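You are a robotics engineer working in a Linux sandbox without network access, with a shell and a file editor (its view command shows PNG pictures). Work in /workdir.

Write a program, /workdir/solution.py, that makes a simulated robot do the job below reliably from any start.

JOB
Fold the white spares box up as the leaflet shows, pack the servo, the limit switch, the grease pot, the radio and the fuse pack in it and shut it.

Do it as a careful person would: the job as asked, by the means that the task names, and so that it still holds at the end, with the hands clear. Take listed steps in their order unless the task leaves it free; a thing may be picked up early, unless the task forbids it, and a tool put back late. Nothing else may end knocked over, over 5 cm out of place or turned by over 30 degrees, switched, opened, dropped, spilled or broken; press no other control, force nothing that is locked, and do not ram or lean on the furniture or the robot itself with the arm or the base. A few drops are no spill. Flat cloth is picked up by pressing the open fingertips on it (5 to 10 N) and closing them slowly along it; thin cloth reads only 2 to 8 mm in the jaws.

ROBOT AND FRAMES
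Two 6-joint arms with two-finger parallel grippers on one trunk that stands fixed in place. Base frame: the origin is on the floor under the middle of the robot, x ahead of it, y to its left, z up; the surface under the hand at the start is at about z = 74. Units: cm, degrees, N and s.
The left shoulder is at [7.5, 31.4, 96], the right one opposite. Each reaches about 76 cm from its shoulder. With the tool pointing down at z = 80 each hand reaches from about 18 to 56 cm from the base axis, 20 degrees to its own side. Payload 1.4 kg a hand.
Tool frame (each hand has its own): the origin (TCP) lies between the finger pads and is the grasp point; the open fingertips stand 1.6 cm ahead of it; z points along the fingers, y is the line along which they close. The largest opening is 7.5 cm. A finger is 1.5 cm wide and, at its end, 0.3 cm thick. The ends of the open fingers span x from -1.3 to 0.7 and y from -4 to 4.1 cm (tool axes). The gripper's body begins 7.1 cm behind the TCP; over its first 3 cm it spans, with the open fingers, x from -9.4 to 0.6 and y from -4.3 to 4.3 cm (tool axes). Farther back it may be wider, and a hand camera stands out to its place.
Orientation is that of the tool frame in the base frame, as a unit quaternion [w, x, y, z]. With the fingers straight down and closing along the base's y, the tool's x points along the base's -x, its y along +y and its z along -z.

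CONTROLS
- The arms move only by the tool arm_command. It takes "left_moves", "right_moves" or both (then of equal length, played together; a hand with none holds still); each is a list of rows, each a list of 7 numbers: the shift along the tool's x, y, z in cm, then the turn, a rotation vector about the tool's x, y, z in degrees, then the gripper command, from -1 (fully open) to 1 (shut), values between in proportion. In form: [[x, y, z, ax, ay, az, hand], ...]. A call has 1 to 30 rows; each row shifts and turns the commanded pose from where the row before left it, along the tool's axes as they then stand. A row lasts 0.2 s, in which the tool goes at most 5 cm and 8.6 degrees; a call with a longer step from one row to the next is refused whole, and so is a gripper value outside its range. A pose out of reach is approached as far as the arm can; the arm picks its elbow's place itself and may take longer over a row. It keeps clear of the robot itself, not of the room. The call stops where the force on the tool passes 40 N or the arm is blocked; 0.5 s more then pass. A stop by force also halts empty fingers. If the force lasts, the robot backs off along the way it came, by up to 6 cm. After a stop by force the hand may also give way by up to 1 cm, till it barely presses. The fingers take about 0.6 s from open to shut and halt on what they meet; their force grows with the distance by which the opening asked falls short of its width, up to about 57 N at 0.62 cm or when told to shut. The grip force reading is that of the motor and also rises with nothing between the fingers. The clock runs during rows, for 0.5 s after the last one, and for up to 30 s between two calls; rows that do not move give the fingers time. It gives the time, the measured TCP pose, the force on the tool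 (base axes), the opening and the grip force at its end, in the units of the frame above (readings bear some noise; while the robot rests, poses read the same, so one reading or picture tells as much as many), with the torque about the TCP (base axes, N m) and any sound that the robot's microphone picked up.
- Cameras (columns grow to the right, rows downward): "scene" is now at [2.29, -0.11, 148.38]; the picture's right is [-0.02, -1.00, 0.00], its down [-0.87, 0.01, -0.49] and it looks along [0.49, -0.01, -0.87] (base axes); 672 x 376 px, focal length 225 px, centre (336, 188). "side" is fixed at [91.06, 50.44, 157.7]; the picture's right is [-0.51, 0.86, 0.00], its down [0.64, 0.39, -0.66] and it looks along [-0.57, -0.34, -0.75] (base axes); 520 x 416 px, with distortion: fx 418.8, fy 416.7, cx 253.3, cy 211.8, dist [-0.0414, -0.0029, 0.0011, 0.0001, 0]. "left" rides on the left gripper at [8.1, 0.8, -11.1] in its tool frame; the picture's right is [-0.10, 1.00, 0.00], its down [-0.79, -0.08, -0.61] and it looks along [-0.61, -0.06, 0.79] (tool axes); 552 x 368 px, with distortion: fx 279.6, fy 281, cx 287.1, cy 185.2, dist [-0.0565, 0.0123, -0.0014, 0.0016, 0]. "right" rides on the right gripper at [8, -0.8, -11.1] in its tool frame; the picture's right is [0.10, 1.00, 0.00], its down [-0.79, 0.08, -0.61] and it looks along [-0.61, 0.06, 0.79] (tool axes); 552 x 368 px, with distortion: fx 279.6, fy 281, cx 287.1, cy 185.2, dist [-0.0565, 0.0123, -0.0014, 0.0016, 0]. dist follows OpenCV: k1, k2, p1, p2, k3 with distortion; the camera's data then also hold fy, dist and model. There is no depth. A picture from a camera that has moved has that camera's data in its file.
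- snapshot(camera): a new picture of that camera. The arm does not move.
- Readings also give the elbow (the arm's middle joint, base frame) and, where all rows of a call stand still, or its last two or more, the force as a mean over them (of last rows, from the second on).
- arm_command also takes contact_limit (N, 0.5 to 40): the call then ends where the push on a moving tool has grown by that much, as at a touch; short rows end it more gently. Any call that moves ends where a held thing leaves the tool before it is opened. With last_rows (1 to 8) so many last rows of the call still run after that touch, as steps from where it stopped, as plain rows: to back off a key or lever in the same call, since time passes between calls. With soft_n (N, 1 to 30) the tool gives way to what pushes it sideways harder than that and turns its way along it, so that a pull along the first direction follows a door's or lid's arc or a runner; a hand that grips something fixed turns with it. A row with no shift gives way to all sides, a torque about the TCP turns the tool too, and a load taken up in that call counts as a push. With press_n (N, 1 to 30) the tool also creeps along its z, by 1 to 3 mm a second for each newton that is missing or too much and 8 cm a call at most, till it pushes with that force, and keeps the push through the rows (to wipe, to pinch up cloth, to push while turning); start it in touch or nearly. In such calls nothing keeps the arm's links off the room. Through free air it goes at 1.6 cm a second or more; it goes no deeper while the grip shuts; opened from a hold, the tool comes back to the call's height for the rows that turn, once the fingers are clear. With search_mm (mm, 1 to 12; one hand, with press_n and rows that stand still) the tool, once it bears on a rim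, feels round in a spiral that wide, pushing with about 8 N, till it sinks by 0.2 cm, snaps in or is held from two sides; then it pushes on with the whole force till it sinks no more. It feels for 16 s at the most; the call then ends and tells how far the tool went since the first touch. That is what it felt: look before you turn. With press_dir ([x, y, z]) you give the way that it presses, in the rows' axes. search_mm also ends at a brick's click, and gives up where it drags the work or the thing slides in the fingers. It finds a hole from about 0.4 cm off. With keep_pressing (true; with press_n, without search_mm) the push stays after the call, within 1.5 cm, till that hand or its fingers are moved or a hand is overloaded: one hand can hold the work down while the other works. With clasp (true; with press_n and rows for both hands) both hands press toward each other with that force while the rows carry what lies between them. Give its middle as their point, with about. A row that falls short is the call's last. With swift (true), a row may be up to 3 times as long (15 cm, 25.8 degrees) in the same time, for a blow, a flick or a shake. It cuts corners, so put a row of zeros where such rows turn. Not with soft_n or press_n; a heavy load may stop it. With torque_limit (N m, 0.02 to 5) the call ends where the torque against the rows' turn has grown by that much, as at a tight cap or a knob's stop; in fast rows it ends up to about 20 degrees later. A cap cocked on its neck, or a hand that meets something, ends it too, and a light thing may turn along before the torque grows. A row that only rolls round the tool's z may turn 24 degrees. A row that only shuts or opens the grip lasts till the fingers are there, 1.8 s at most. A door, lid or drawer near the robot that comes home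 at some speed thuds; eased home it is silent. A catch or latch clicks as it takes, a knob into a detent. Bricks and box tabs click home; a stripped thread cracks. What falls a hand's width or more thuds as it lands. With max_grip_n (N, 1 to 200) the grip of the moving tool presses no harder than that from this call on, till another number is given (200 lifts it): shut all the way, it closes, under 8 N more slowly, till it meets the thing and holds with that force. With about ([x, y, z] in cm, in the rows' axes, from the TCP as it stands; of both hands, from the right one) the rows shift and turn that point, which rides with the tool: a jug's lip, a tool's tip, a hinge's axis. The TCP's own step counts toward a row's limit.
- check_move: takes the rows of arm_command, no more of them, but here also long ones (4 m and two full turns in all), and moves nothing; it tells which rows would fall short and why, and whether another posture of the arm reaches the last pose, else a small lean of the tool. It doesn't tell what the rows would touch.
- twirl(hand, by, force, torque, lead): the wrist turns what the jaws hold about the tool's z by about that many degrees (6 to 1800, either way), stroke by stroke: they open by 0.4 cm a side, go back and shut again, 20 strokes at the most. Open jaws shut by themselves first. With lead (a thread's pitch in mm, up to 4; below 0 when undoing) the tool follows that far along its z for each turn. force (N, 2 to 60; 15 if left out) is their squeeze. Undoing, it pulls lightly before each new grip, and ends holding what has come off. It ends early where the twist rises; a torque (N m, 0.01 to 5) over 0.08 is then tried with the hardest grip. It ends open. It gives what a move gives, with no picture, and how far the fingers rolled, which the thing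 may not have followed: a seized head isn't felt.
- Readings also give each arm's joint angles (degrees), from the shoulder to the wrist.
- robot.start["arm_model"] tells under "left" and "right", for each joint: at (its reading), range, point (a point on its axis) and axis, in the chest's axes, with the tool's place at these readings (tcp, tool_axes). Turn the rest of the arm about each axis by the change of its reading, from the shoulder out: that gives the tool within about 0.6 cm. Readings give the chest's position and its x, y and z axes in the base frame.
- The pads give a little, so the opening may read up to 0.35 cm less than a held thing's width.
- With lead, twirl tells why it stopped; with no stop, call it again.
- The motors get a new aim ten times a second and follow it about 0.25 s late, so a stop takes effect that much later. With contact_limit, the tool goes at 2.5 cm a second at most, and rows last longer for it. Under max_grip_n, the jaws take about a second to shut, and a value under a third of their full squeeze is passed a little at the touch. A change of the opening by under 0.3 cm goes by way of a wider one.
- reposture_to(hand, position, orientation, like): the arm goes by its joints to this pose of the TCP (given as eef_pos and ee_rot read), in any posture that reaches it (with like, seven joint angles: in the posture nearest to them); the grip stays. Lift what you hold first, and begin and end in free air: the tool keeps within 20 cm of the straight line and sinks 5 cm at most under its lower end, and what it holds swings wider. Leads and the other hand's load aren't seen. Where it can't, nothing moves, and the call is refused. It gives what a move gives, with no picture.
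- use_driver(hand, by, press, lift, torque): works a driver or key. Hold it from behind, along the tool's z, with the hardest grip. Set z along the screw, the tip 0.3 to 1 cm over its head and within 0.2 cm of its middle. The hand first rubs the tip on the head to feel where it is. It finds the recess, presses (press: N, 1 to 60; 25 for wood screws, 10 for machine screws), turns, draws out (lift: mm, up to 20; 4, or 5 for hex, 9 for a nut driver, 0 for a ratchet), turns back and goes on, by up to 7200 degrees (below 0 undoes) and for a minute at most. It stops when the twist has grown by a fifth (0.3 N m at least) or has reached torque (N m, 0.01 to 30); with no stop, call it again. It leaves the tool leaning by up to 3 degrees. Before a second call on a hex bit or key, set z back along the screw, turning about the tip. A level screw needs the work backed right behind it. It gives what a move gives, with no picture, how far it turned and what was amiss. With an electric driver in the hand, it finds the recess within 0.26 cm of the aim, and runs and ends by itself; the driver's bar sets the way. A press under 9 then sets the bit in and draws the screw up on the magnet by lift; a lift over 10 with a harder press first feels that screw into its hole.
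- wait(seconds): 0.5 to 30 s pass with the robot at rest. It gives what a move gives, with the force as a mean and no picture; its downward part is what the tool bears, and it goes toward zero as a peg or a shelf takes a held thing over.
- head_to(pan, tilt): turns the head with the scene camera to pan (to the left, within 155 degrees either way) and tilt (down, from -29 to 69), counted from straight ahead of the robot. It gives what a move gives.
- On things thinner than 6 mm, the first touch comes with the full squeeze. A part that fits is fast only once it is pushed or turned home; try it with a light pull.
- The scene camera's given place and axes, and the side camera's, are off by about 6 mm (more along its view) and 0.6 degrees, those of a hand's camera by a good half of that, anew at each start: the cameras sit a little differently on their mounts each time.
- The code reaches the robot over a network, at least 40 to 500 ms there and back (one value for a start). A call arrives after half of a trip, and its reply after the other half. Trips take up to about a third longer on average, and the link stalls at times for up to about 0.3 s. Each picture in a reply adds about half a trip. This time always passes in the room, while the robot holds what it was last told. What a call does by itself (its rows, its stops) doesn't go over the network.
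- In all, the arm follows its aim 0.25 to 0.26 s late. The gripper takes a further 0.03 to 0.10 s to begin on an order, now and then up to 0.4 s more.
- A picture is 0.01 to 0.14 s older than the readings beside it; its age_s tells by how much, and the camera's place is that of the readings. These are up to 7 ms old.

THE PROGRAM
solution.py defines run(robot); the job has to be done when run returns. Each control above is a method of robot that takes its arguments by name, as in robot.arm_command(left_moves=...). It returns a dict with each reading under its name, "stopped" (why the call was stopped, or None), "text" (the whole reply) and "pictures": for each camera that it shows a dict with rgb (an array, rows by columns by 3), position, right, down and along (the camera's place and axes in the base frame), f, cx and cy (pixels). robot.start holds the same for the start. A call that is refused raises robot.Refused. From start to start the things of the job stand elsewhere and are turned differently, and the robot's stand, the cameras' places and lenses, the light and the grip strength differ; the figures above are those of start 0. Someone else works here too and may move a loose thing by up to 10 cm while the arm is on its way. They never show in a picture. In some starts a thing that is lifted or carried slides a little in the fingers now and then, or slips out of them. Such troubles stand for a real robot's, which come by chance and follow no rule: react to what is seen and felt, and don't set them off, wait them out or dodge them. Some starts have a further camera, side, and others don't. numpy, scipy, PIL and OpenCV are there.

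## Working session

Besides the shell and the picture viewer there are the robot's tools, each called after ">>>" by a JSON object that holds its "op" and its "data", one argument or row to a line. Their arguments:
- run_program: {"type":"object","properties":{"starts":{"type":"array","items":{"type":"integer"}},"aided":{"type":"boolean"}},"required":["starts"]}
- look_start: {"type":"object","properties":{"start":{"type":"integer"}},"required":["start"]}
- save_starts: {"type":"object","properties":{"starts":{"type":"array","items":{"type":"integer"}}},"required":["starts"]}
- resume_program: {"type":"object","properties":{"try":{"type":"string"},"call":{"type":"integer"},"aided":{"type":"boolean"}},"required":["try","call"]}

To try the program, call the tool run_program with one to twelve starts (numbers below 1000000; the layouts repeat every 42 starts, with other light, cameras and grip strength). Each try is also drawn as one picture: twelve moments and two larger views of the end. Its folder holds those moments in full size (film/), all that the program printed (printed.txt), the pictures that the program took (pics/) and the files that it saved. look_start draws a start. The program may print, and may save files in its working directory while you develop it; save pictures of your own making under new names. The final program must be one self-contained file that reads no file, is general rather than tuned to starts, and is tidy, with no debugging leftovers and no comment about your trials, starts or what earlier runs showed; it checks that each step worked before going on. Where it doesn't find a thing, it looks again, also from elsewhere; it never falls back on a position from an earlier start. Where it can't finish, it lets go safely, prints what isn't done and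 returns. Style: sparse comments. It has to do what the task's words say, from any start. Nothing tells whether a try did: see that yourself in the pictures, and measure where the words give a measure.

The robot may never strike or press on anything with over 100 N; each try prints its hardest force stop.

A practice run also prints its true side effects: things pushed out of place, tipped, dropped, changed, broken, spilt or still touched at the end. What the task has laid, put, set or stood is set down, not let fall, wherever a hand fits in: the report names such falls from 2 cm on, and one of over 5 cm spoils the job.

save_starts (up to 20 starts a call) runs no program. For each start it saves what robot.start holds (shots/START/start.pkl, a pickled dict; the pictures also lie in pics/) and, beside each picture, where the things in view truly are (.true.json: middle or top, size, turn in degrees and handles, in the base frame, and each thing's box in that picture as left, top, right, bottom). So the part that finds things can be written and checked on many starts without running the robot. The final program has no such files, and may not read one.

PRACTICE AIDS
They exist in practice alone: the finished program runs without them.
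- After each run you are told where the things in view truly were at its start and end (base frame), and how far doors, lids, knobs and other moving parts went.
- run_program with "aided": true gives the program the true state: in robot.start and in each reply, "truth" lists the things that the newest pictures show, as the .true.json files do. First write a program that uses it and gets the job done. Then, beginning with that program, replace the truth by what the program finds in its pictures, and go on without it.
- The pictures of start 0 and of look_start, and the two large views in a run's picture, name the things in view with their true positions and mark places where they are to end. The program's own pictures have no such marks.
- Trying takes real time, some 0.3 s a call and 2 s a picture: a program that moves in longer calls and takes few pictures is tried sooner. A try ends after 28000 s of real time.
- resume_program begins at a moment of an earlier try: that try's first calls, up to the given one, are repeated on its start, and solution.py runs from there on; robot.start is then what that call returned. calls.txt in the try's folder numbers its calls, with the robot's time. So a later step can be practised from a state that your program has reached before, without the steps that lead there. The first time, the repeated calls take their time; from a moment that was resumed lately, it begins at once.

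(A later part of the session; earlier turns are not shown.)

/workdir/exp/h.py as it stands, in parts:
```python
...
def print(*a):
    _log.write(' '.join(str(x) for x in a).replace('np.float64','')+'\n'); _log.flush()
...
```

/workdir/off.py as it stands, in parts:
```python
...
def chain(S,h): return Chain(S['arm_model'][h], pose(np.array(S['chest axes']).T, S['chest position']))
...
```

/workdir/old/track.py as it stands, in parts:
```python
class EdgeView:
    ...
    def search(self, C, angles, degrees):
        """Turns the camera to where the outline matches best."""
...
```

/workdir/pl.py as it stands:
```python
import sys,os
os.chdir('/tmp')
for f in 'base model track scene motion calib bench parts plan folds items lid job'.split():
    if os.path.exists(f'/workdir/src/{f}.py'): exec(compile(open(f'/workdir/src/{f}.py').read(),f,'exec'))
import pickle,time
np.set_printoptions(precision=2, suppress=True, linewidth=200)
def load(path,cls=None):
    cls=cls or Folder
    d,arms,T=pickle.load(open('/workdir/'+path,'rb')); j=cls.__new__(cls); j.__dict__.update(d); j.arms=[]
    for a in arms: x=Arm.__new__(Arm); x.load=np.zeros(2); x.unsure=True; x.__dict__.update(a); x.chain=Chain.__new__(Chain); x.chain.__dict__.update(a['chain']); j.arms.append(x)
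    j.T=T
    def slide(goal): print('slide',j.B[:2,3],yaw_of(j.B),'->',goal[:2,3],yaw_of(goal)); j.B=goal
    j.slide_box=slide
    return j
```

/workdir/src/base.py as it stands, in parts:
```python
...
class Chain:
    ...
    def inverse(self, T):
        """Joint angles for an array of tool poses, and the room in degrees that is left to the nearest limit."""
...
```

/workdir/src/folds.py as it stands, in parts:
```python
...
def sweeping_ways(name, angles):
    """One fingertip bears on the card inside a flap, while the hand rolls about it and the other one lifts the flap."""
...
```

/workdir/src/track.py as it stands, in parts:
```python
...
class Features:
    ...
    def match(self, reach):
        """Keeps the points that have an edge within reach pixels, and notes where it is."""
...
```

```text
truly, at the start (base frame, cm): white spares box middle [45.6, 11.8, 74.1], turned -12.0 degrees; servo middle [37.8, -12.6, 75.0], turned -4.0 degrees; white spares box inside top [45.7, 12.0, 74.3], turned -12.0 degrees; limit switch middle [58.1, -15.7, 74.9], turned -176.0 degrees; grease pot middle [44.9, -14.1, 75.2], turned -95.0 degrees; radio middle [40.2, 50.7, 75.0], turned 61.0 degrees; fuse pack middle [66.1, 46.6, 75.1], turned -115.0 degrees; battery cell middle [43.5, -43.0, 75.7], turned -90.0 degrees; battery cell middle [43.5, -37.5, 75.7], turned -90.0 degrees; gear motor middle [43.0, -49.5, 75.9], turned -90.0 degrees; line sensor middle [44.0, -31.5, 75.8], turned -90.0 degrees; white spares box left side middle [34.8, 14.2, 74.1], turned to 0.0 degrees (shut 90.0, open 0.0); white spares box left back ear middle [37.2, 25.5, 74.1], turned to 0.0 degrees (shut 90.0, open 0.0); parts board middle [48.5, -41.5, 75.0], turned -90.0 degrees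; white spares box left front ear middle [32.3, 2.7, 74.1], turned to -0.0 degrees (shut 90.0, open 0.0); rover wheel middle [54.0, -50.5, 77.6], turned -172.0 degrees
truly, at the end (base frame, cm): white spares box middle [43.9, 11.2, 74.1], turned -10.0 degrees; servo middle [37.8, -12.6, 75.0], turned -4.0 degrees; white spares box inside top [43.9, 11.4, 74.3], turned -10.0 degrees; limit switch middle [58.1, -15.7, 74.9], turned -176.0 degrees; grease pot middle [44.9, -14.1, 75.2], turned -95.0 degrees; radio middle [40.2, 50.7, 75.0], turned 61.0 degrees; fuse pack middle [66.1, 46.6, 75.1], turned -115.0 degrees; white spares box left back ear middle [35.2, 24.6, 74.9], turned to 0.2 degrees (shut 90.0, open 0.0); white spares box left side middle [33.1, 13.2, 74.9], turned to 18.2 degrees (shut 90.0, open 0.0); white spares box back wall middle [46.0, 22.6, 74.2], turned to 0.0 degrees (shut 90.0, open 0.0); white spares box left lid wing middle [38.2, 35.7, 74.3], turned to 4.9 degrees (shut 90.0, open 0.0); white spares box left front ear middle [31.0, 1.7, 74.9], turned to 0.2 degrees (shut 90.0, open 0.0); white spares box lid middle [48.0, 33.6, 74.1], turned to -0.0 degrees (shut 90.0, open 0.0); white spares box front wall middle [41.8, -0.2, 74.2], turned to 0.3 degrees (shut 90.0, open 0.0); white spares box right back ear middle [56.9, 20.6, 74.2], turned to 0.7 degrees (shut 90.0, open 0.0); white spares box right side middle [54.8, 9.2, 74.2], turned to 0.1 degrees (shut 90.0, open 0.0)
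truly, parts that move: white spares box left side turns from 90 (shut) to 0 (open) degrees: 0 at the start, 0 to 39.8 on the way, 18.2 at the end; white spares box left back ear turns from 90 (shut) to 0 (open) degrees: 0 at the start, 0 to 0.2 on the way, 0.2 at the end; white spares box left front ear turns from 90 (shut) to 0 (open) degrees: -0 at the start, -0 to 0.2 on the way, 0.2 at the end; white spares box left lid wing turns from 90 (shut) to 0 (open) degrees: 0 at the start, 0 to 6.8 on the way, 4.9 at the end; white spares box lid flap turns from 90 (shut) to 0 (open) degrees: 0 at the start, 0 to 41.7 on the way, 15.6 at the end; white spares box lid turns from 90 (shut) to 0 (open) degrees: 0 at the start, -0.4 to 0.1 on the way, -0 at the end; white spares box right lid wing turns from 90 (shut) to 0 (open) degrees: 0 at the start, -1.3 to 0 on the way, 0 at the end; white spares box back wall turns from 90 (shut) to 0 (open) degrees: -0 at the start, -0.1 to 0.4 on the way, 0 at the end

start 9: the program ran to its end; ended at 247 s after 118 calls; force stops 0; side effects: none; picture: runs/077_start9/film.png
truly, at the start (base frame, cm): white spares box middle [49.1, 7.4, 74.1], turned 33.0 degrees; servo middle [40.9, -19.5, 75.0], turned 22.0 degrees; white spares box inside top [49.0, 7.6, 74.3], turned 33.0 degrees; limit switch middle [74.2, -16.5, 74.9], turned -107.0 degrees; grease pot middle [52.0, -18.9, 75.2], turned 6.0 degrees; radio middle [41.2, 50.1, 75.0], turned 98.0 degrees; fuse pack middle [52.1, 48.2, 75.1], turned 29.0 degrees; white spares box left lid wing middle [28.1, 21.3, 74.1], turned to 0.0 degrees (shut 90.0, open 0.0); white spares box lid middle [36.7, 26.5, 74.1], turned to -0.0 degrees (shut 90.0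, open 0.0); white spares box lid flap middle [31.0, 35.5, 74.1], turned to 0.0 degrees (shut 90.0, open 0.0); white spares box left back ear middle [33.5, 11.1, 74.1], turned to 0.0 degrees (shut 90.0, open 0.0); white spares box back wall middle [42.8, 17.2, 74.1], turned to -0.0 degrees (shut 90.0, open 0.0); white spares box left side middle [39.8, 1.4, 74.1], turned to 0.0 degrees (shut 90.0, open 0.0); white spares box right lid wing middle [45.1, 32.3, 74.1], turned to 0.0 degrees (shut 90.0, open 0.0); white spares box left front ear middle [46.2, -8.4, 74.1], turned to -0.0 degrees (shut 90.0, open 0.0); white spares box right back ear middle [52.1, 23.2, 74.1], turned to 0.0 degrees (shut 90.0, open 0.0)
truly, at the end (base frame, cm): white spares box middle [49.2, 6.7, 74.1], turned 34.0 degrees; servo middle [40.9, -19.5, 75.0], turned 22.0 degrees; white spares box inside top [49.1, 6.8, 74.3], turned 34.0 degrees; limit switch middle [74.2, -16.5, 74.9], turned -107.0 degrees; grease pot middle [52.0, -18.9, 75.2], turned 6.0 degrees; radio middle [41.2, 50.1, 75.0], turned 98.0 degrees; fuse pack middle [52.1, 48.2, 75.1], turned 29.0 degrees; white spares box left side middle [40.0, 0.6, 74.7], turned to 13.3 degrees (shut 90.0, open 0.0); white spares box left back ear middle [33.6, 10.2, 74.7], turned to 0.1 degrees (shut 90.0, open 0.0); white spares box back wall middle [42.8, 16.4, 74.2], turned to 0.0 degrees (shut 90.0, open 0.0); white spares box left front ear middle [46.5, -9.2, 74.7], turned to 0.2 degrees (shut 90.0, open 0.0); white spares box left lid wing middle [28.0, 20.3, 74.2], turned to 0.0 degrees (shut 90.0, open 0.0); white spares box lid middle [36.6, 25.6, 74.2], turned to -0.0 degrees (shut 90.0, open 0.0); white spares box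 front wall middle [55.6, -3.0, 74.2], turned to 0.3 degrees (shut 90.0, open 0.0); white spares box right side middle [58.4, 12.8, 74.5], turned to 8.3 degrees (shut 90.0, open 0.0); white spares box right back ear middle [52.0, 22.5, 74.5], turned to 0.3 degrees (shut 90.0, open 0.0)
truly, parts that move: white spares box left lid wing turns from 90 (shut) to 0 (open) degrees: 0 at the start, 0 to 0 on the way, 0 at the end; white spares box lid turns from 90 (shut) to 0 (open) degrees: -0 at the start, -0.3 to 0.1 on the way, -0 at the end; white spares box lid flap turns from 90 (shut) to 0 (open) degrees: 0 at the start, 0 to 48.1 on the way, 19.5 at the end; white spares box left back ear turns from 90 (shut) to 0 (open) degrees: 0 at the start, 0 to 0.1 on the way, 0.1 at the end; white spares box back wall turns from 90 (shut) to 0 (open) degrees: -0 at the start, -0.1 to 0.3 on the way, 0 at the end; white spares box left side turns from 90 (shut) to 0 (open) degrees: 0 at the start, 0 to 34.7 on the way, 13.3 at the end; white spares box right lid wing turns from 90 (shut) to 0 (open) degrees: 0 at the start, 0 to 35.5 on the way, 15.1 at the end; white spares box left front ear turns from 90 (shut) to 0 (open) degrees: -0 at the start, -0 to 0.2 on the way, 0.2 at the end

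start 6: the program ran to its end; ended at 283 s after 145 calls; force stops 0; side effects: none; picture: runs/077_start6/film.png
truly, at the start (base frame, cm): white spares box middle [48.0, -5.0, 74.1], turned 1.0 degrees; servo middle [35.8, -33.9, 75.0], turned -122.0 degrees; white spares box inside top [48.0, -4.8, 74.3], turned 1.0 degrees; limit switch middle [46.3, -32.3, 74.9], turned 33.0 degrees; grease pot middle [53.5, -33.1, 75.2], turned -126.0 degrees; radio middle [72.8, 30.9, 75.0], turned 52.0 degrees; fuse pack middle [42.2, 41.6, 75.1], turned 47.0 degrees; white spares box left front ear middle [37.0, -16.9, 74.1], turned to -0.0 degrees (shut 90.0, open 0.0); white spares box left side middle [36.9, -5.1, 74.1], turned to 0.0 degrees (shut 90.0, open 0.0); white spares box front wall middle [48.1, -16.6, 74.1], turned to -0.0 degrees (shut 90.0, open 0.0); white spares box wall top middle [48.2, -19.4, 74.1], turned to -0.0 degrees (shut 90.0, open 0.0); white spares box inner wall middle [48.2, -22.2, 74.1], turned to 0.0 degrees (shut 90.0, open 0.0); white spares box left back ear middle [36.8, 6.4, 74.1], turned to 0.0 degrees (shut 90.0, open 0.0); white spares box right front ear middle [59.2, -16.6, 74.1], turned to -0.0 degrees (shut 90.0, open 0.0); white spares box lid flap middle [47.6, 28.4, 74.1], turned to 0.0 degrees (shut 90.0, open 0.0); white spares box right side middle [59.1, -4.9, 74.1], turned to 0.0 degrees (shut 90.0, open 0.0)
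truly, at the end (base frame, cm): white spares box middle [45.7, -7.6, 74.1], turned 1.0 degrees; servo middle [35.8, -33.9, 75.0], turned -122.0 degrees; white spares box inside top [45.7, -7.5, 74.3], turned 1.0 degrees; limit switch middle [46.3, -32.3, 74.9], turned 33.0 degrees; grease pot middle [53.5, -33.1, 75.2], turned -126.0 degrees; radio middle [72.8, 30.9, 75.0], turned 52.0 degrees; fuse pack middle [42.2, 41.6, 75.1], turned 47.0 degrees; white spares box left side middle [34.7, -7.8, 74.8], turned to 15.6 degrees (shut 90.0, open 0.0); white spares box left front ear middle [34.8, -19.5, 74.8], turned to 0.1 degrees (shut 90.0, open 0.0); white spares box front wall middle [45.8, -19.3, 74.2], turned to 0.2 degrees (shut 90.0, open 0.0); white spares box wall top middle [45.8, -22.1, 74.2], turned to -0.0 degrees (shut 90.0, open 0.0); white spares box inner wall middle [45.9, -24.8, 74.2], turned to -0.0 degrees (shut 90.0, open 0.0); white spares box left back ear middle [34.6, 3.8, 74.8], turned to 0.1 degrees (shut 90.0, open 0.0); white spares box back wall middle [45.6, 4.0, 74.2], turned to 0.0 degrees (shut 90.0, open 0.0); white spares box right side middle [56.7, -7.5, 74.9], turned to 18.3 degrees (shut 90.0, open 0.0); white spares box right front ear middle [56.8, -19.3, 74.9], turned to 0.2 degrees (shut 90.0, open 0.0)
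truly, parts that move: white spares box left front ear turns from 90 (shut) to 0 (open) degrees: -0 at the start, -0 to 0.1 on the way, 0.1 at the end; white spares box left side turns from 90 (shut) to 0 (open) degrees: 0 at the start, 0 to 36 on the way, 15.6 at the end; white spares box front wall turns from 90 (shut) to 0 (open) degrees: -0 at the start, -0 to 0.2 on the way, 0.2 at the end; white spares box wall top turns from 90 (shut) to 0 (open) degrees: -0 at the start, -0 to -0 on the way, -0 at the end; white spares box inner wall turns from 90 (shut) to 0 (open) degrees: 0 at the start, 0 to 0 on the way, -0 at the end; white spares box left back ear turns from 90 (shut) to 0 (open) degrees: 0 at the start, 0 to 0.1 on the way, 0.1 at the end; white spares box right front ear turns from 90 (shut) to 0 (open) degrees: -0 at the start, -0 to 0.2 on the way, 0.2 at the end; white spares box lid flap turns from 90 (shut) to 0 (open) degrees: 0 at the start, 0 to 32.3 on the way, 13.3 at the end

start 13: the program ran to its end; ended at 230 s after 132 calls; force stops 1, the hardest at 40 N; side effects: none; picture: runs/077_start13/film.png
truly, at the start (base frame, cm): white spares box middle [41.7, 1.5, 74.1], turned 18.0 degrees; servo middle [62.0, -21.9, 75.0], turned 0.0 degrees; white spares box inside top [41.7, 1.7, 74.3], turned 18.0 degrees; limit switch middle [46.9, -24.4, 74.9], turned -113.0 degrees; grease pot middle [27.3, -25.6, 75.2], turned -82.0 degrees; radio middle [28.4, 48.6, 75.0], turned -118.0 degrees; fuse pack middle [50.3, 37.4, 75.1], turned 163.0 degrees; white spares box left front ear middle [34.8, -13.0, 74.1], turned to -0.0 degrees (shut 90.0, open 0.0); white spares box wall top middle [46.1, -12.2, 74.1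], turned to -0.0 degrees (shut 90.0, open 0.0); white spares box inner wall middle [47.0, -14.8, 74.1], turned to 0.0 degrees (shut 90.0, open 0.0); white spares box front wall middle [45.3, -9.5, 74.1], turned to -0.0 degrees (shut 90.0, open 0.0); white spares box left side middle [31.2, -1.8, 74.1], turned to 0.0 degrees (shut 90.0, open 0.0); line sensor middle [34.0, -36.5, 75.8], turned -90.0 degrees; long spacer middle [45.0, -36.4, 76.3], turned -90.0 degrees; white spares box lid flap middle [31.6, 33.3, 74.1], turned to 0.0 degrees (shut 90.0, open 0.0); white spares box right front ear middle [55.9, -6.3, 74.1], turned to -0.0 degrees (shut 90.0, open 0.0)
truly, at the end (base frame, cm): white spares box middle [41.5, 0.7, 74.1], turned 17.0 degrees; servo middle [62.0, -21.9, 75.0], turned 0.0 degrees; white spares box inside top [41.5, 0.9, 74.3], turned 17.0 degrees; limit switch middle [46.9, -24.4, 74.9], turned -113.0 degrees; grease pot middle [27.3, -25.6, 75.2], turned -82.0 degrees; radio middle [28.4, 48.6, 75.0], turned -118.0 degrees; fuse pack middle [50.3, 37.4, 75.1], turned 163.0 degrees; white spares box left side middle [31.0, -2.6, 74.8], turned to 14.8 degrees (shut 90.0, open 0.0); white spares box left back ear middle [27.6, 8.4, 74.8], turned to 0.1 degrees (shut 90.0, open 0.0); white spares box back wall middle [38.1, 11.8, 74.2], turned to 0.0 degrees (shut 90.0, open 0.0); white spares box left front ear middle [34.6, -13.8, 74.8], turned to -0.0 degrees (shut 90.0, open 0.0); white spares box left lid wing middle [25.0, 19.7, 74.2], turned to 0.3 degrees (shut 90.0, open 0.0); white spares box front wall middle [45.0, -10.4, 74.2], turned to 0.3 degrees (shut 90.0, open 0.0); white spares box lid middle [34.7, 22.4, 74.2], turned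 to -0.0 degrees (shut 90.0, open 0.0); white spares box wall top middle [45.9, -13.0, 74.2], turned to -0.0 degrees (shut 90.0, open 0.0); white spares box right side middle [52.1, 4.0, 74.2], turned to 0.2 degrees (shut 90.0, open 0.0)
truly, parts that move: white spares box left front ear turns from 90 (shut) to 0 (open) degrees: -0 at the start, -0 to -0 on the way, -0 at the end; white spares box wall top turns from 90 (shut) to 0 (open) degrees: -0 at the start, -0 to -0 on the way, -0 at the end; white spares box inner wall turns from 90 (shut) to 0 (open) degrees: 0 at the start, 0 to 0 on the way, 0 at the end; white spares box front wall turns from 90 (shut) to 0 (open) degrees: -0 at the start, -0 to 0.3 on the way, 0.3 at the end; white spares box left side turns from 90 (shut) to 0 (open) degrees: 0 at the start, 0 to 34.4 on the way, 14.8 at the end; white spares box lid flap turns from 90 (shut) to 0 (open) degrees: 0 at the start, 0 to 15.4 on the way, 15.3 at the end; white spares box right front ear turns from 90 (shut) to 0 (open) degrees: -0 at the start, -0 to 0.2 on the way, 0.2 at the end; white spares box lid turns from 90 (shut) to 0 (open) degrees: 0 at the start, -0.2 to 0.2 on the way, -0 at the end

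start 12: the program ran to its end; ended at 278 s after 171 calls; force stops 0; side effects: none; picture: runs/077_start12/film.png
truly, at the start (base frame, cm): white spares box middle [49.3, -11.6, 74.1], turned -6.0 degrees; servo middle [36.6, -36.2, 75.0], turned -65.0 degrees; white spares box inside top [49.4, -11.4, 74.3], turned -6.0 degrees; limit switch middle [47.7, -38.8, 74.9], turned -93.0 degrees; grease pot middle [53.9, -39.6, 75.2], turned 90.0 degrees; radio middle [33.4, 24.6, 75.0], turned 140.0 degrees; fuse pack middle [58.5, 31.8, 75.1], turned 79.0 degrees; white spares box left back ear middle [39.4, 1.1, 74.1], turned to 0.0 degrees (shut 90.0, open 0.0); white spares box left lid wing middle [41.6, 12.4, 74.1], turned to 0.0 degrees (shut 90.0, open 0.0); white spares box lid middle [51.6, 11.1, 74.1], turned to 0.0 degrees (shut 90.0, open 0.0); white spares box left side middle [38.3, -10.5, 74.1], turned to 0.0 degrees (shut 90.0, open 0.0); white spares box back wall middle [50.5, 0.0, 74.1], turned to -0.0 degrees (shut 90.0, open 0.0); line sensor middle [39.0, -51.5, 75.8], turned -90.0 degrees; battery cell middle [38.5, -57.5, 75.7], turned -90.0 degrees; white spares box lid flap middle [52.6, 21.6, 74.1], turned to 0.0 degrees (shut 90.0, open 0.0); battery cell middle [38.5, -63.0, 75.7], turned -90.0 degrees
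truly, at the end (base frame, cm): white spares box middle [44.5, -11.2, 74.1], turned -9.0 degrees; servo middle [36.6, -36.2, 75.0], turned -65.0 degrees; white spares box inside top [44.5, -11.1, 74.3], turned -9.0 degrees; limit switch middle [47.7, -38.8, 74.9], turned -93.0 degrees; grease pot middle [53.9, -39.6, 75.2], turned 90.0 degrees; radio middle [33.4, 24.6, 75.0], turned 140.0 degrees; fuse pack middle [58.5, 31.8, 75.1], turned 79.0 degrees; white spares box left side middle [33.5, -9.5, 74.4], turned to 6.0 degrees (shut 90.0, open 0.0); white spares box left front ear middle [31.7, -21.1, 74.4], turned to 0.1 degrees (shut 90.0, open 0.0); white spares box front wall middle [42.7, -22.7, 74.2], turned to 0.2 degrees (shut 90.0, open 0.0); white spares box wall top middle [42.3, -25.5, 74.2], turned to -0.0 degrees (shut 90.0, open 0.0); white spares box inner wall middle [41.9, -28.2, 74.2], turned to -0.0 degrees (shut 90.0, open 0.0); white spares box left back ear middle [35.3, 1.9, 74.4], turned to 0.2 degrees (shut 90.0, open 0.0); white spares box back wall middle [46.3, 0.3, 74.2], turned to 0.0 degrees (shut 90.0, open 0.0); white spares box right side middle [55.5, -12.9, 74.4], turned to 5.5 degrees (shut 90.0, open 0.0); white spares box right front ear middle [53.7, -24.5, 74.4], turned to 0.1 degrees (shut 90.0, open 0.0)
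truly, parts that move: white spares box left back ear turns from 90 (shut) to 0 (open) degrees: 0 at the start, 0 to 0.3 on the way, 0.2 at the end; white spares box left lid wing turns from 90 (shut) to 0 (open) degrees: 0 at the start, 0 to 42 on the way, 20.2 at the end; white spares box lid turns from 90 (shut) to 0 (open) degrees: 0 at the start, -0.1 to 0.1 on the way, 0 at the end; white spares box left side turns from 90 (shut) to 0 (open) degrees: 0 at the start, 0 to 14.9 on the way, 6 at the end; white spares box back wall turns from 90 (shut) to 0 (open) degrees: -0 at the start, -0.1 to 0.1 on the way, 0 at the end; white spares box lid flap turns from 90 (shut) to 0 (open) degrees: 0 at the start, 0 to 41.6 on the way, 19.8 at the end; white spares box right lid wing turns from 90 (shut) to 0 (open) degrees: 0 at the start, -0.1 to 1.4 on the way, 1.4 at the end; white spares box right back ear turns from 90 (shut) to 0 (open) degrees: 0 at the start, 0 to 0.2 on the way, 0.2 at the end

start 15: the program ran to its end; ended at 241 s after 148 calls; force stops 0; side effects: none; picture: runs/077_start15/film.png
truly, at the start (base frame, cm): white spares box middle [53.1, 5.9, 74.1], turned 12.0 degrees; servo middle [38.7, -22.8, 75.0], turned 33.0 degrees; white spares box inside top [53.0, 6.0, 74.3], turned 12.0 degrees; limit switch middle [51.3, -23.1, 74.9], turned -156.0 degrees; grease pot middle [40.0, -14.6, 75.2], turned -11.0 degrees; radio middle [35.6, 46.0, 75.0], turned -161.0 degrees; fuse pack middle [56.0, 45.9, 75.1], turned -175.0 degrees; battery cell middle [43.5, -48.0, 75.7], turned -90.0 degrees; gear motor middle [43.0, -54.5, 75.9], turned -90.0 degrees; battery cell middle [43.5, -42.5, 75.7], turned -90.0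 degrees; line sensor middle [44.0, -36.5, 75.8], turned -90.0 degrees; parts board middle [48.5, -46.5, 75.0], turned -90.0 degrees; rover wheel middle [54.0, -55.5, 77.6], turned -172.0 degrees; white spares box left back ear middle [39.9, 14.9, 74.1], turned to 0.0 degrees (shut 90.0, open 0.0); long spacer middle [55.0, -49.0, 76.3], turned -90.0 degrees; long spacer middle [55.0, -44.8, 76.3], turned -90.0 degrees
truly, at the end (base frame, cm): white spares box middle [49.5, 7.8, 74.1], turned 13.0 degrees; servo middle [38.7, -22.8, 75.0], turned 33.0 degrees; white spares box inside top [49.5, 8.0, 74.3], turned 13.0 degrees; limit switch middle [51.3, -23.1, 74.9], turned -156.0 degrees; grease pot middle [40.0, -14.6, 75.2], turned -11.0 degrees; radio middle [35.6, 46.0, 75.0], turned -161.0 degrees; fuse pack middle [56.0, 45.9, 75.1], turned -175.0 degrees; white spares box left side middle [38.8, 5.4, 74.8], turned to 14.1 degrees (shut 90.0, open 0.0); white spares box left back ear middle [36.2, 16.7, 74.8], turned to 0.1 degrees (shut 90.0, open 0.0); white spares box back wall middle [47.0, 19.1, 74.2], turned to 0.0 degrees (shut 90.0, open 0.0); white spares box left lid wing middle [34.7, 28.1, 74.5], turned to 11.0 degrees (shut 90.0, open 0.0); white spares box left front ear middle [41.3, -6.1, 74.8], turned to 0.2 degrees (shut 90.0, open 0.0); white spares box lid middle [44.6, 30.0, 74.2], turned to -0.0 degrees (shut 90.0, open 0.0); white spares box front wall middle [52.1, -3.5, 74.2], turned to 0.2 degrees (shut 90.0, open 0.0); white spares box right back ear middle [57.7, 21.5, 74.8], turned to 0.2 degrees (shut 90.0, open 0.0); white spares box right side middle [60.3, 10.2, 74.8], turned to 15.8 degrees (shut 90.0, open 0.0)
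truly, parts that move: white spares box left back ear turns from 90 (shut) to 0 (open) degrees: 0 at the start, 0 to 0.1 on the way, 0.1 at the end; white spares box lid flap turns from 90 (shut) to 0 (open) degrees: 0 at the start, 0 to 44 on the way, 18.9 at the end; white spares box left lid wing turns from 90 (shut) to 0 (open) degrees: 0 at the start, 0 to 26.3 on the way, 11 at the end; white spares box back wall turns from 90 (shut) to 0 (open) degrees: -0 at the start, -0.2 to 0.3 on the way, 0 at the end; white spares box lid turns from 90 (shut) to 0 (open) degrees: 0 at the start, -0.3 to 0.1 on the way, -0 at the end; white spares box right back ear turns from 90 (shut) to 0 (open) degrees: 0 at the start, 0 to 0.2 on the way, 0.2 at the end; white spares box left side turns from 90 (shut) to 0 (open) degrees: 0 at the start, 0 to 36.8 on the way, 14.1 at the end; white spares box right lid wing turns from 90 (shut) to 0 (open) degrees: 0 at the start, 0 to 37.9 on the way, 15.3 at the end

start 5: the program ran to its end; ended at 243 s after 134 calls; force stops 0; side effects: none; picture: runs/077_start5/film.png
truly, at the start (base frame, cm): white spares box middle [39.0, -6.8, 74.1], turned -17.0 degrees; servo middle [29.0, -30.0, 75.0], turned -58.0 degrees; white spares box inside top [39.1, -6.6, 74.3], turned -17.0 degrees; limit switch middle [49.2, -29.0, 74.9], turned -99.0 degrees; grease pot middle [57.0, -28.5, 75.2], turned -71.0 degrees; radio middle [31.9, 42.8, 75.0], turned 162.0 degrees; fuse pack middle [41.2, 33.6, 75.1], turned 92.0 degrees; white spares box left back ear middle [31.9, 7.5, 74.1], turned to 0.0 degrees (shut 90.0, open 0.0); white spares box left lid wing middle [36.2, 18.2, 74.1], turned to 0.0 degrees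 (shut 90.0, open 0.0); battery cell middle [33.5, -47.5, 75.7], turned -90.0 degrees; battery cell middle [33.5, -53.0, 75.7], turned -90.0 degrees; line sensor middle [34.0, -41.5, 75.8], turned -90.0 degrees; white spares box back wall middle [42.5, 4.3, 74.1], turned to -0.0 degrees (shut 90.0, open 0.0); gear motor middle [33.0, -59.5, 75.9], turned -90.0 degrees; white spares box lid middle [45.8, 14.9, 74.1], turned to 0.0 degrees (shut 90.0, open 0.0); white spares box left side middle [28.4, -3.5, 74.1], turned to 0.0 degrees (shut 90.0, open 0.0)
truly, at the end (base frame, cm): white spares box middle [39.1, -7.3, 74.1], turned -17.0 degrees; servo middle [29.0, -30.0, 75.0], turned -58.0 degrees; white spares box inside top [39.2, -7.1, 74.3], turned -17.0 degrees; limit switch middle [49.2, -29.0, 74.9], turned -99.0 degrees; grease pot middle [57.0, -28.5, 75.2], turned -71.0 degrees; radio middle [31.9, 42.8, 75.0], turned 162.0 degrees; fuse pack middle [41.2, 33.6, 75.1], turned 92.0 degrees; white spares box left side middle [28.6, -4.0, 74.5], turned to 9.2 degrees (shut 90.0, open 0.0); white spares box left back ear middle [32.0, 7.1, 74.6], turned to 0.2 degrees (shut 90.0, open 0.0); white spares box left front ear middle [25.1, -15.2, 74.5], turned to 0.1 degrees (shut 90.0, open 0.0); white spares box back wall middle [42.6, 3.8, 74.2], turned to 0.0 degrees (shut 90.0, open 0.0); white spares box front wall middle [35.7, -18.4, 74.2], turned to 0.3 degrees (shut 90.0, open 0.0); white spares box wall top middle [34.9, -21.0, 74.2], turned to -0.0 degrees (shut 90.0, open 0.0); white spares box inner wall middle [34.0, -23.6, 74.2], turned to -0.0 degrees (shut 90.0, open 0.0); white spares box right side middle [49.8, -10.6, 74.4], turned to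 5.3 degrees (shut 90.0, open 0.0); white spares box left lid wing middle [36.4, 17.8, 74.5], turned to 9.3 degrees (shut 90.0, open 0.0)
truly, parts that move: white spares box left back ear turns from 90 (shut) to 0 (open) degrees: 0 at the start, 0 to 0.2 on the way, 0.2 at the end; white spares box left lid wing turns from 90 (shut) to 0 (open) degrees: 0 at the start, 0 to 9.3 on the way, 9.3 at the end; white spares box back wall turns from 90 (shut) to 0 (open) degrees: -0 at the start, -0.1 to 0.1 on the way, 0 at the end; white spares box lid turns from 90 (shut) to 0 (open) degrees: 0 at the start, 0 to 0.1 on the way, 0 at the end; white spares box left side turns from 90 (shut) to 0 (open) degrees: 0 at the start, 0 to 9.2 on the way, 9.2 at the end; white spares box lid flap turns from 90 (shut) to 0 (open) degrees: 0 at the start, 0 to 40.9 on the way, 19.4 at the end; white spares box right lid wing turns from 90 (shut) to 0 (open) degrees: 0 at the start, 0 to 15.6 on the way, 15.5 at the end; white spares box right back ear turns from 90 (shut) to 0 (open) degrees: 0 at the start, 0 to 0 on the way, 0 at the end

start 0: the program ran to its end; ended at 196 s after 113 calls; force stops 1, the hardest at 42 N; side effects: none; picture: runs/077_start0/film.png
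truly, at the start (base frame, cm): white spares box middle [38.1, 9.9, 74.1], turned 18.0 degrees; servo middle [26.2, -19.6, 75.0], turned 72.0 degrees; white spares box inside top [38.1, 10.1, 74.3], turned 18.0 degrees; limit switch middle [40.3, -20.5, 74.9], turned 91.0 degrees; grease pot middle [49.9, -22.8, 75.2], turned -59.0 degrees; radio middle [55.7, 29.5, 75.0], turned -58.0 degrees; fuse pack middle [47.1, 51.4, 75.1], turned 119.0 degrees; battery cell middle [33.5, -42.5, 75.7], turned -90.0 degrees; white spares box lid flap middle [27.8, 41.7, 74.1], turned to 0.0 degrees (shut 90.0, open 0.0); battery cell middle [33.5, -48.0, 75.7], turned -90.0 degrees; line sensor middle [34.0, -36.5, 75.8], turned -90.0 degrees; gear motor middle [33.0, -54.5, 75.9], turned -90.0 degrees; parts board middle [38.5, -46.5, 75.0], turned -90.0 degrees; long spacer middle [45.0, -44.8, 76.3], turned -90.0 degrees; long spacer middle [45.0, -40.6, 76.3], turned -90.0 degrees; long spacer middle [45.0, -49.0, 76.3], turned -90.0 degrees
truly, at the end (base frame, cm): white spares box middle [38.0, 9.5, 74.1], turned 17.0 degrees; servo middle [26.2, -19.6, 75.0], turned 72.0 degrees; white spares box inside top [38.0, 9.7, 74.3], turned 17.0 degrees; limit switch middle [40.3, -20.5, 74.9], turned 91.0 degrees; grease pot middle [49.9, -22.8, 75.2], turned -59.0 degrees; radio middle [55.7, 29.5, 75.0], turned -58.0 degrees; fuse pack middle [47.1, 51.4, 75.1], turned 119.0 degrees; white spares box left side middle [27.5, 6.2, 74.7], turned to 12.4 degrees (shut 90.0, open 0.0); white spares box left back ear middle [24.1, 17.2, 74.7], turned to 0.2 degrees (shut 90.0, open 0.0); white spares box back wall middle [34.6, 20.6, 74.2], turned to 0.1 degrees (shut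 90.0, open 0.0); white spares box left front ear middle [31.0, -5.0, 74.7], turned to 0.4 degrees (shut 90.0, open 0.0); white spares box left lid wing middle [21.5, 28.5, 74.2], turned to 0.1 degrees (shut 90.0, open 0.0); white spares box front wall middle [41.5, -1.6, 74.2], turned to 0.4 degrees (shut 90.0, open 0.0); white spares box lid middle [31.3, 31.2, 74.2], turned to -0.2 degrees (shut 90.0, open 0.0); white spares box right side middle [48.6, 12.8, 74.7], turned to 12.5 degrees (shut 90.0, open 0.0); white spares box right back ear middle [45.1, 23.8, 74.7], turned to 0.1 degrees (shut 90.0, open 0.0)
truly, parts that move: white spares box lid flap turns from 90 (shut) to 0 (open) degrees: 0 at the start, 0 to 27.8 on the way, 12.4 at the end; white spares box lid turns from 90 (shut) to 0 (open) degrees: 0 at the start, -0.2 to 0.2 on the way, -0.2 at the end; white spares box right side turns from 90 (shut) to 0 (open) degrees: 0 at the start, 0 to 36.6 on the way, 12.5 at the end; white spares box back wall turns from 90 (shut) to 0 (open) degrees: -0 at the start, -0.2 to 0.2 on the way, 0.1 at the end; white spares box right back ear turns from 90 (shut) to 0 (open) degrees: 0 at the start, 0 to 0.1 on the way, 0.1 at the end; white spares box front wall turns from 90 (shut) to 0 (open) degrees: -0 at the start, -0 to 0.5 on the way, 0.4 at the end; white spares box right front ear turns from 90 (shut) to 0 (open) degrees: -0 at the start, -0 to -0 on the way, 0 at the end; white spares box left side turns from 90 (shut) to 0 (open) degrees: 0 at the start, 0 to 12.4 on the way, 12.4 at the end

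start 33: the program ran to its end; ended at 279 s after 154 calls; force stops 1, the hardest at 40 N; side effects: none; picture: runs/077_start33/film.png
truly, at the start (base frame, cm): white spares box middle [50.3, 18.9, 74.1], turned -179.0 degrees; servo middle [44.4, -21.8, 75.0], turned 23.0 degrees; white spares box inside top [50.3, 18.7, 74.3], turned -179.0 degrees; limit switch middle [53.3, -21.8, 74.9], turned 143.0 degrees; grease pot middle [63.9, -18.4, 75.2], turned -21.0 degrees; radio middle [59.9, 51.3, 75.0], turned -21.0 degrees; fuse pack middle [68.7, 41.5, 75.1], turned -70.0 degrees; battery cell middle [43.5, -42.5, 75.7], turned -90.0 degrees; white spares box right side middle [39.2, 18.6, 74.1], turned to 0.0 degrees (shut 90.0, open 0.0); battery cell middle [43.5, -48.0, 75.7], turned -90.0 degrees; line sensor middle [44.0, -36.5, 75.8], turned -90.0 degrees; white spares box right front ear middle [38.9, 30.3, 74.1], turned to -0.0 degrees (shut 90.0, open 0.0); gear motor middle [43.0, -54.5, 75.9], turned -90.0 degrees; parts board middle [48.5, -46.5, 75.0], turned -90.0 degrees; white spares box right back ear middle [39.5, 7.0, 74.1], turned to 0.0 degrees (shut 90.0, open 0.0); white spares box front wall middle [50.0, 30.5, 74.1], turned to -0.0 degrees (shut 90.0, open 0.0)
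truly, at the end (base frame, cm): white spares box middle [43.6, 19.2, 74.2], turned -174.0 degrees; servo middle [44.4, -21.8, 75.0], turned 23.0 degrees; white spares box inside top [43.7, 19.0, 74.3], turned -174.0 degrees; limit switch middle [53.3, -21.8, 74.9], turned 143.0 degrees; grease pot middle [63.9, -18.4, 75.2], turned -21.0 degrees; radio middle [59.9, 51.3, 75.0], turned -21.0 degrees; fuse pack middle [68.7, 41.5, 75.1], turned -70.0 degrees; white spares box left side middle [54.7, 20.3, 74.2], turned to 0.1 degrees (shut 90.0, open 0.0); white spares box left front ear middle [53.5, 32.0, 74.2], turned to 0.2 degrees (shut 90.0, open 0.0); white spares box left back ear middle [55.9, 8.8, 74.2], turned to 0.2 degrees (shut 90.0, open 0.0); white spares box front wall middle [42.5, 30.8, 74.2], turned to 0.2 degrees (shut 90.0, open 0.0); white spares box back wall middle [44.8, 7.6, 74.2], turned to -0.0 degrees (shut 90.0, open 0.0); white spares box wall top middle [42.2, 33.5, 74.2], turned to -0.0 degrees (shut 90.0, open 0.0); white spares box inner wall middle [41.9, 36.3, 74.2], turned to 0.0 degrees (shut 90.0, open 0.0); white spares box right side middle [32.6, 18.1, 74.7], turned to 12.9 degrees (shut 90.0, open 0.0); white spares box right front ear middle [31.5, 29.8, 74.7], turned to 0.2 degrees (shut 90.0, open 0.0)
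truly, parts that move: white spares box right side turns from 90 (shut) to 0 (open) degrees: 0 at the start, -0.2 to 12.9 on the way, 12.9 at the end; white spares box right front ear turns from 90 (shut) to 0 (open) degrees: -0 at the start, -0 to 0.2 on the way, 0.2 at the end; white spares box right back ear turns from 90 (shut) to 0 (open) degrees: 0 at the start, 0 to 0.2 on the way, 0.2 at the end; white spares box front wall turns from 90 (shut) to 0 (open) degrees: -0 at the start, -0 to 0.2 on the way, 0.2 at the end; white spares box inner wall turns from 90 (shut) to 0 (open) degrees: 0 at the start, 0 to 0 on the way, 0 at the end; white spares box left side turns from 90 (shut) to 0 (open) degrees: 0 at the start, 0 to 7.9 on the way, 0.1 at the end; white spares box left front ear turns from 90 (shut) to 0 (open) degrees: -0 at the start, -0 to 0.2 on the way, 0.2 at the end; white spares box wall top turns from 90 (shut) to 0 (open) degrees: -0 at the start, -0 to -0 on the way, -0 at the end
```

```bash
cd /workdir; cat > ps3.py <<'E'
import re,glob,sys,collections
R=collections.defaultdict(list)
for d in sorted(glob.glob(f'runs/{sys.argv[1]}*')):
    for l in open(d+'/log.txt'):
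        if l.startswith('RESULT'):
            _,tag,name,c,got=l.split(); seq=[]
            for t in open(d+'/trace.txt'):
                w=t.split()
                if int(w[0])>int(c):
                    if w[1].startswith('lift_off'): break
                    m=[m for m in re.finditer(r'\|\w p(\S+),\S+,(\S+) e\S+ w(\S+) g(\S+) F\S+,(\S+)',t) if abs(float(m[1]))<6]
                    if m and w[1].startswith(('set_down','roll_to','prise')): seq.append(f"{w[2]}:{float(m[0][1])-float(m[0][3])/2:.1f},{float(m[0][3]):.1f}g{m[0][4]}"+('!' if 'STOP' in t else ''))
            R[tag].append((int(got),d[14:],name,c,seq))
for tag in sorted(R):
    print(tag,sorted(r[0] for r in R[tag]))
    for r in sorted(R[tag]):
        if r[0]<int(sys.argv[2]): print('    ',*r[:4],*r[4][:6])
E
python3 ps3.py 077 9; grep -h '!!' runs/077_start39/log.txt | cut -c1-100
```

```text
B [0, 3, 5, 6, 6, 8, 9, 12, 13, 15, 16, 19, 20, 23]
     0 13 side+ 96
     3 39 wing+ 57
     5 4 wing- 59
     6 12 side+ 136
     6 39 side- 135
     8 0 wing+ 45
C [0, 1, 4, 6, 8, 9, 9, 13, 14, 15, 15, 15, 16, 19, 20]
     0 33 side- 138
     1 12 wing+ 81
     4 2 side+ 114
     6 12 side- 154
     8 9 side+ 81
D [0, 0, 0, 0, 3, 5, 11, 12, 13, 15, 16, 18, 18, 20, 21]
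     0 13 wing- 63
     0 16 wing+ 55
     0 33 wing- 86
     0 4 side+ 106
     3 2 wing+ 55
     5 5 side+ 96
E [-1, 0, 0, 9, 12, 15, 16, 16, 18, 18, 18, 19, 20, 23]
     -1 4 wing+ 45
     0 2 wing- 72
     0 39 side+ 116
   !! 117 None left hand out of reach, approached as far as the arm can: row 17 (row 17: the arm can
   !! 119 stopped in row 5 (left hand): the force on the tool passed its limit at 40 N (the readings
   !! 121 stopped in row 6 (left hand): the force on the tool passed its limit at 40 N (the readings
   !! 122 stopped in row 1 (left hand): the force on the tool passed its limit at 48 N (the readings
   !! 128 stopped in row 5 (left hand): the force on the tool passed its limit at 72 N (the readings
   !! 129 stopped in row 3 (left hand): the arm was blocked; the commanded pose is now the measured 
   !! 130 None left hand out of reach, approached as far as the arm can: row 5 (row 5: the arm can't
```

```bash
cd /workdir; ./tr 077_start39 116 133 l | cut -c1-100; grep -E '^\[|RESULT' runs/077_start39/log.txt | cut -c1-80 | tail -6; grep -m1 '!! 117' runs/077_start39/log.txt; for x in "4 45" "2 72" "16 55" "13 63"; do set -- $x; echo == $x; ./tr 077_start$1 $(($2+3)) $(($2+15)) b 'press|set_d|roll_to|prise' | cut -c1-90; done
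```

```text
117 travel p12.6,6.0,2.65 e2.4,0.0,1.0 w7.38 g0 F-7,-0,5 
118 pin_aim p11.6,5.6,1.91 e-1.1,-0.5,-0.7 w7.42 g0 F4,0,-2 STOP 
119 travel p10.9,5.5,0.82 e0.6,-0.5,-0.8 w7.42 g0 F-9,1,-2 STOP 
120 pin_aim p10.8,5.6,0.59 e-0.0,0.1,-0.2 w7.42 g0 F7,-0,-1 
121 travel p10.2,5.6,0.25 e-0.0,-0.4,-1.4 w7.42 g0 F0,-0,-4 STOP 
122 approac p11.5,5.6,0.68 e1.2,-0.4,0.3 w7.42 g0 F1,-1,2 STOP 
123 press p11.1,5.5,0.07 e-0.3,-0.1,-0.0 w7.38 g0 F7,1,5 
124 press p10.9,5.6,-0.29 e-0.5,0.0,-0.3 w7.37 g0 F3,1,13 
125 press p10.9,5.6,-0.15 e-0.6,-0.0,-0.3 w7.37 g0 F-7,1,12 
126 set_dow p10.6,5.7,-0.25 e-0.3,0.1,-0.4 w6.13 g0 F7,2,12 
127 press p10.3,5.9,-0.74 e-0.6,0.3,-0.6 w6.13 g0 F-3,0,27 
128 roll_to p9.7,5.4,-2.76 e-0.6,-0.6,-2.7 w5.80 g1 F-8,3,3 STOP 
129 sweep p10.7,5.5,-1.72 e1.0,0.1,1.0 w7.50 g0 F0,-0,4 STOP 
130 lift_of p10.3,5.2,1.92 e-0.4,-0.3,-2.8 w7.50 g0 F-2,0,3 
133 pin_aim p10.5,5.3,2.02 e0.2,0.1,0.1 w7.50 g0 F-0,-0,1 
[116 344r] look left flap B=(41.7,7.8,-21.2) true(43.1,6.5,-23) flap=20/21 wing+
RESULT D flap 97 21
[135 394r] look left side+ B=(41.9,7.6,-21.4) true(43.3,6.1,-23) flap=20/21? sid
RESULT E side+ 116 0
[152 428r] look left side- B=(41.8,7.5,-21.6) true(43.2,6.2,-23) flap=20/21? win
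RESULT B side- 135 6
   !! 117 None left hand out of reach, approached as far as the arm can: row 17 (row 17: the arm can't take that pose from this posture; short by 0.4 cm and 1.0 degrees)
== 4 45
48 approac l p8.5,22.1,1.25 e-0.5,-0.1,0.8 w7.49 g0 F5,0,-2 
51 press l p8.8,22.1,0.71 e-0.1,-0.0,0.0 w7.49 g0 F-0,-1,3 
52 press l p8.7,21.9,0.31 e-0.2,-0.2,-0.3 w7.45 g0 F-3,-0,12 
53 set_dow l p9.0,22.0,0.16 e0.7,-0.1,-0.4 w6.17 g0 F-7,-2,9 
54 press l p8.7,21.9,-0.40 e0.4,-0.2,-0.7 w6.16 g0 F1,-1,27 
55 roll_to l p9.3,21.6,-0.47 e0.1,-0.6,-0.8 w4.77 g0 F-1,-0,28 
== 2 72
75 approac l p-9.3,26.3,0.58 e-0.2,0.1,0.2 w7.33 g0 F-0,-1,3 
77 press l p-9.2,26.1,0.01 e-0.1,-0.1,0.2 w7.33 g0 F-4,1,15 
78 press l p-9.2,26.3,-0.04 e-0.1,0.1,0.0 w7.36 g0 F-3,0,19 
79 press l p-9.2,26.2,0.02 e-0.1,0.0,-0.2 w7.36 g0 F3,1,9 
80 set_dow l p-9.6,26.2,-0.09 e-1.0,0.0,-0.4 w6.16 g0 F-6,-0,9 
81 press l p-10.1,26.3,-0.51 e-1.5,0.1,-0.4 w6.15 g0 F-2,0,28 
82 roll_to l p-9.7,26.2,-0.13 e-0.6,0.0,-0.1 w5.97 g7 F2,1,11 r p-26.2,-48.7,22.71 e-0.1,-
== 16 55
58 approac l p8.1,26.1,1.21 e-1.0,-0.1,0.8 w7.53 g0 F7,0,-4 
60 press l p8.7,26.0,1.36 e0.5,-0.1,0.8 w7.53 g0 F6,0,-1 r p-13.0,-36.1,22.95 e0.0,-0.1,-0
61 set_dow l p8.6,26.0,1.72 e0.4,-0.0,0.3 w6.30 g0 F-10,1,1 
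62 press l p7.6,26.5,0.28 e-0.5,0.4,-0.6 w6.17 g0 F-2,0,26 
63 roll_to l p6.6,28.3,-2.67 e-2.5,2.1,-3.6 w4.23 g0 F4,-1,-3 
== 13 63
67 press l p-9.2,22.3,0.09 e-0.1,0.1,0.3 w7.42 g0 F-2,-1,20 
68 press l p-9.3,22.2,0.06 e-0.2,0.0,0.0 w7.38 g0 F-1,1,18 
69 press l p-9.3,22.1,0.13 e-0.2,-0.1,-0.2 w7.38 g0 F2,-3,5 
70 press l p-9.2,22.2,0.11 e-0.2,-0.0,-0.0 w7.38 g0 F-1,1,12 
71 set_dow l p-9.5,22.3,-0.05 e-0.9,0.1,-0.2 w6.20 g1 F-3,2,8 
72 press l p-9.7,22.4,-0.22 e-1.2,0.2,-0.1 w6.20 g1 F-2,-2,30 
73 press l p-9.7,22.3,-0.18 e-1.1,0.1,-0.2 w6.20 g2 F-0,-1,26 
74 roll_to l p-9.5,22.3,-0.07 e-0.4,0.1,-0.1 w5.85 g4 F0,-1,7 r p-31.0,-41.6,22.65 e-0.1,-
```

```bash
cd /workdir; cat > ps4.py <<'E'
import sys,re,glob,os
from pl import *
rows=[]
for d in sorted(glob.glob('/workdir/runs/076*')):
    L=open(d+'/log.txt').read().split('\n'); TR={int(l.split()[0]):l for l in open(d+'/trace.txt')}
    for i,l in enumerate(L):
        m=re.match(r'\[(\d+)\] sweep (\S+) (\w+) at (\S+) side (\S+) pitch (\S+) top (\S+) spot \[(.*)\]',l)
        if not m: continue
        cks=sorted(int(re.search(r'ck_(\d+)',f)[1]) for f in glob.glob(d+'/ck_*.pkl'))
        cks=[c for c in cks if c<=int(m[1])]
        nxt=next((x for x in L[i:] if ' look ' in x),None)
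        if not cks or not nxt: continue
        j=load(f'{d[9:]}/ck_{cks[-1]}.pkl',Job); name=m[2]; arm=j.arms[m[3]=='right']
        spot=np.array(m[8].split(),float)
        w=[w for w in sweeping_ways(name,j.angles) if w.side==int(m[5]) and w.pitch==int(m[6]) and np.abs(w.H[:2,3]-spot).max()<0.1]
        if not w: continue
        q,room=arm.chain.inverse(j.B@w[0].poses[1])
        s,e,h,_=arm.chain.plane; bend0=np.degrees(np.angle(e-s)-np.angle(h-e))
        th=bend0+q[2]-arm.chain.square[2]
        end=int(re.match(r'\[(\d+)',nxt)[1]); worst=0; stop=False
        for c in range(int(m[1]),end):
            t=TR.get(c,'')
            if re.match(r'\d+ (roll_to|settle|set_down|approach)',t):
                for k in re.finditer(r'\|'+m[3][0]+r' p\S+ e(\S+),(\S+),(\S+)',t): worst=max(worst,np.linalg.norm([float(x) for x in k.groups()]))
        stop=any(re.match(r'\s+!! (\d+)',x) and int(m[1])<int(x.split()[1])<end and 'held' not in x for x in L)
        k=re.search(re.escape(name)+r'=(-?\d+)/(-?\d+)',nxt); got=int(k[2]) if k else 0
        rows.append((th,th-arm.offsets[2],worst,stop,float(m[4]),got,d[23:]))
rows.sort(key=lambda r:r[1])
for r in rows:
    if r[1]<48: print(f"{r[0]:.0f}/{r[1]:.0f}:e{r[2]:.1f}{'!' if r[3] else ''}:{r[4]:.0f}>{r[5]}",end='  ')
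print()
A=np.array([r[:6] for r in rows],float)
for lo,hi in((0,28),(28,33),(33,38),(38,45),(45,55),(55,75),(75,180)):
    s=A[(A[:,1]>=lo)&(A[:,1]<hi)]; f=s[s[:,4]<8]; g=s[s[:,4]>=8]
    print(lo,hi,len(s),'e>2:',(s[:,2]>2).sum(),'stops',s[:,3].sum(),'flat fail',(f[:,5]<8).sum(),'/',len(f),'raised fail',(g[:,5]<g[:,4]+3).sum(),'/',len(g))
print(arm.chain.lo,arm.chain.hi)
E
OMP_NUM_THREADS=1 python3 ps4.py
```

```text
27/26:e0.7!:0>0  27/26:e1.1:1>0  27/27:e0.8:0>5  29/29:e3.9:0>0  30/29:e3.8!:0>0  31/30:e4.0:0>0  32/31:e4.1:7>9  33/32:e2.7:0>0  33/32:e2.7:0>0  33/33:e1.1:0>19  34/34:e2.8:0>7  35/34:e2.4:0>0  35/34:e1.0:20>26  35/34:e0.7:9>10  35/34:e2.2:6>9  35/35:e0.8:6>9  36/35:e0.9:8>28  36/35:e1.0:0>12  36/35:e0.8:5>22  36/36:e1.8:3>9  36/36:e1.0:0>13  36/36:e1.3:0>19  37/36:e2.0:0>0  37/36:e0.7:21>57  37/36:e1.6:3>24  37/36:e1.7:0>0  37/36:e1.0:0>15  37/37:e1.0:27>11  38/37:e0.7:16>29  38/37:e0.8:2>0  39/38:e1.1:0>0  39/38:e1.2:15>34  39/38:e0.9!:59>96  39/39:e0.7!:28>37  40/39:e1.0:0>0  39/39:e0.8:71>70  40/39:e1.0:0>16  39/39:e0.9:33>70  39/39:e0.8:0>0  40/39:e0.9:24>73  40/39:e1.0:25>52  40/39:e0.6:4>13  40/40:e0.8:20>30  40/40:e0.7:12>18  41/40:e0.8:19>71  41/40:e0.7:17>46  40/40:e0.7:24>19  41/40:e0.9:35>66  40/40:e0.8:4>13  41/40:e0.7:0>18  41/40:e1.2:29>62  41/40:e1.1:32>39  41/41:e0.6:16>31  42/41:e1.0:61>75  42/41:e0.6:0>0  42/41:e0.6:2>16  42/42:e1.6:23>30  42/42:e0.8:19>23  43/42:e0.8!:39>37  42/42:e1.1:0>5  43/43:e0.9:65>77  44/43:e0.7:46>78  43/43:e0.9:38>81  44/43:e1.3:51>77  44/44:e1.0:40>70  45/44:e0.6:16>29  45/44:e0.8:30>44  45/45:e1.1:34>76  46/45:e1.1:0>16  46/46:e0.7:69>80  47/46:e0.9:16>28  46/46:e1.3:22>15  47/46:e1.0:0>0  47/46:e0.5:0>16  48/47:e1.0:34>75  
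0 28 3 e>2: 0 stops 1.0 flat fail 3 / 3 raised fail 0 / 0
28 33 7 e>2: 6 stops 1.0 flat fail 5 / 7 raised fail 0 / 0
33 38 20 e>2: 3 stops 0.0 flat fail 5 / 14 raised fail 2 / 6
38 45 39 e>2: 0 stops 3.0 flat fail 5 / 11 raised fail 3 / 28
45 55 33 e>2: 0 stops 1.0 flat fail 7 / 12 raised fail 2 / 21
55 75 34 e>2: 0 stops 2.0 flat fail 5 / 13 raised fail 0 / 21
75 180 173 e>2: 16 stops 10.0 flat fail 15 / 63 raised fail 12 / 110
[-148.  -88.    2.  -88.    2. -118.] [173. 118. 175.  88. 178. 118.]
```

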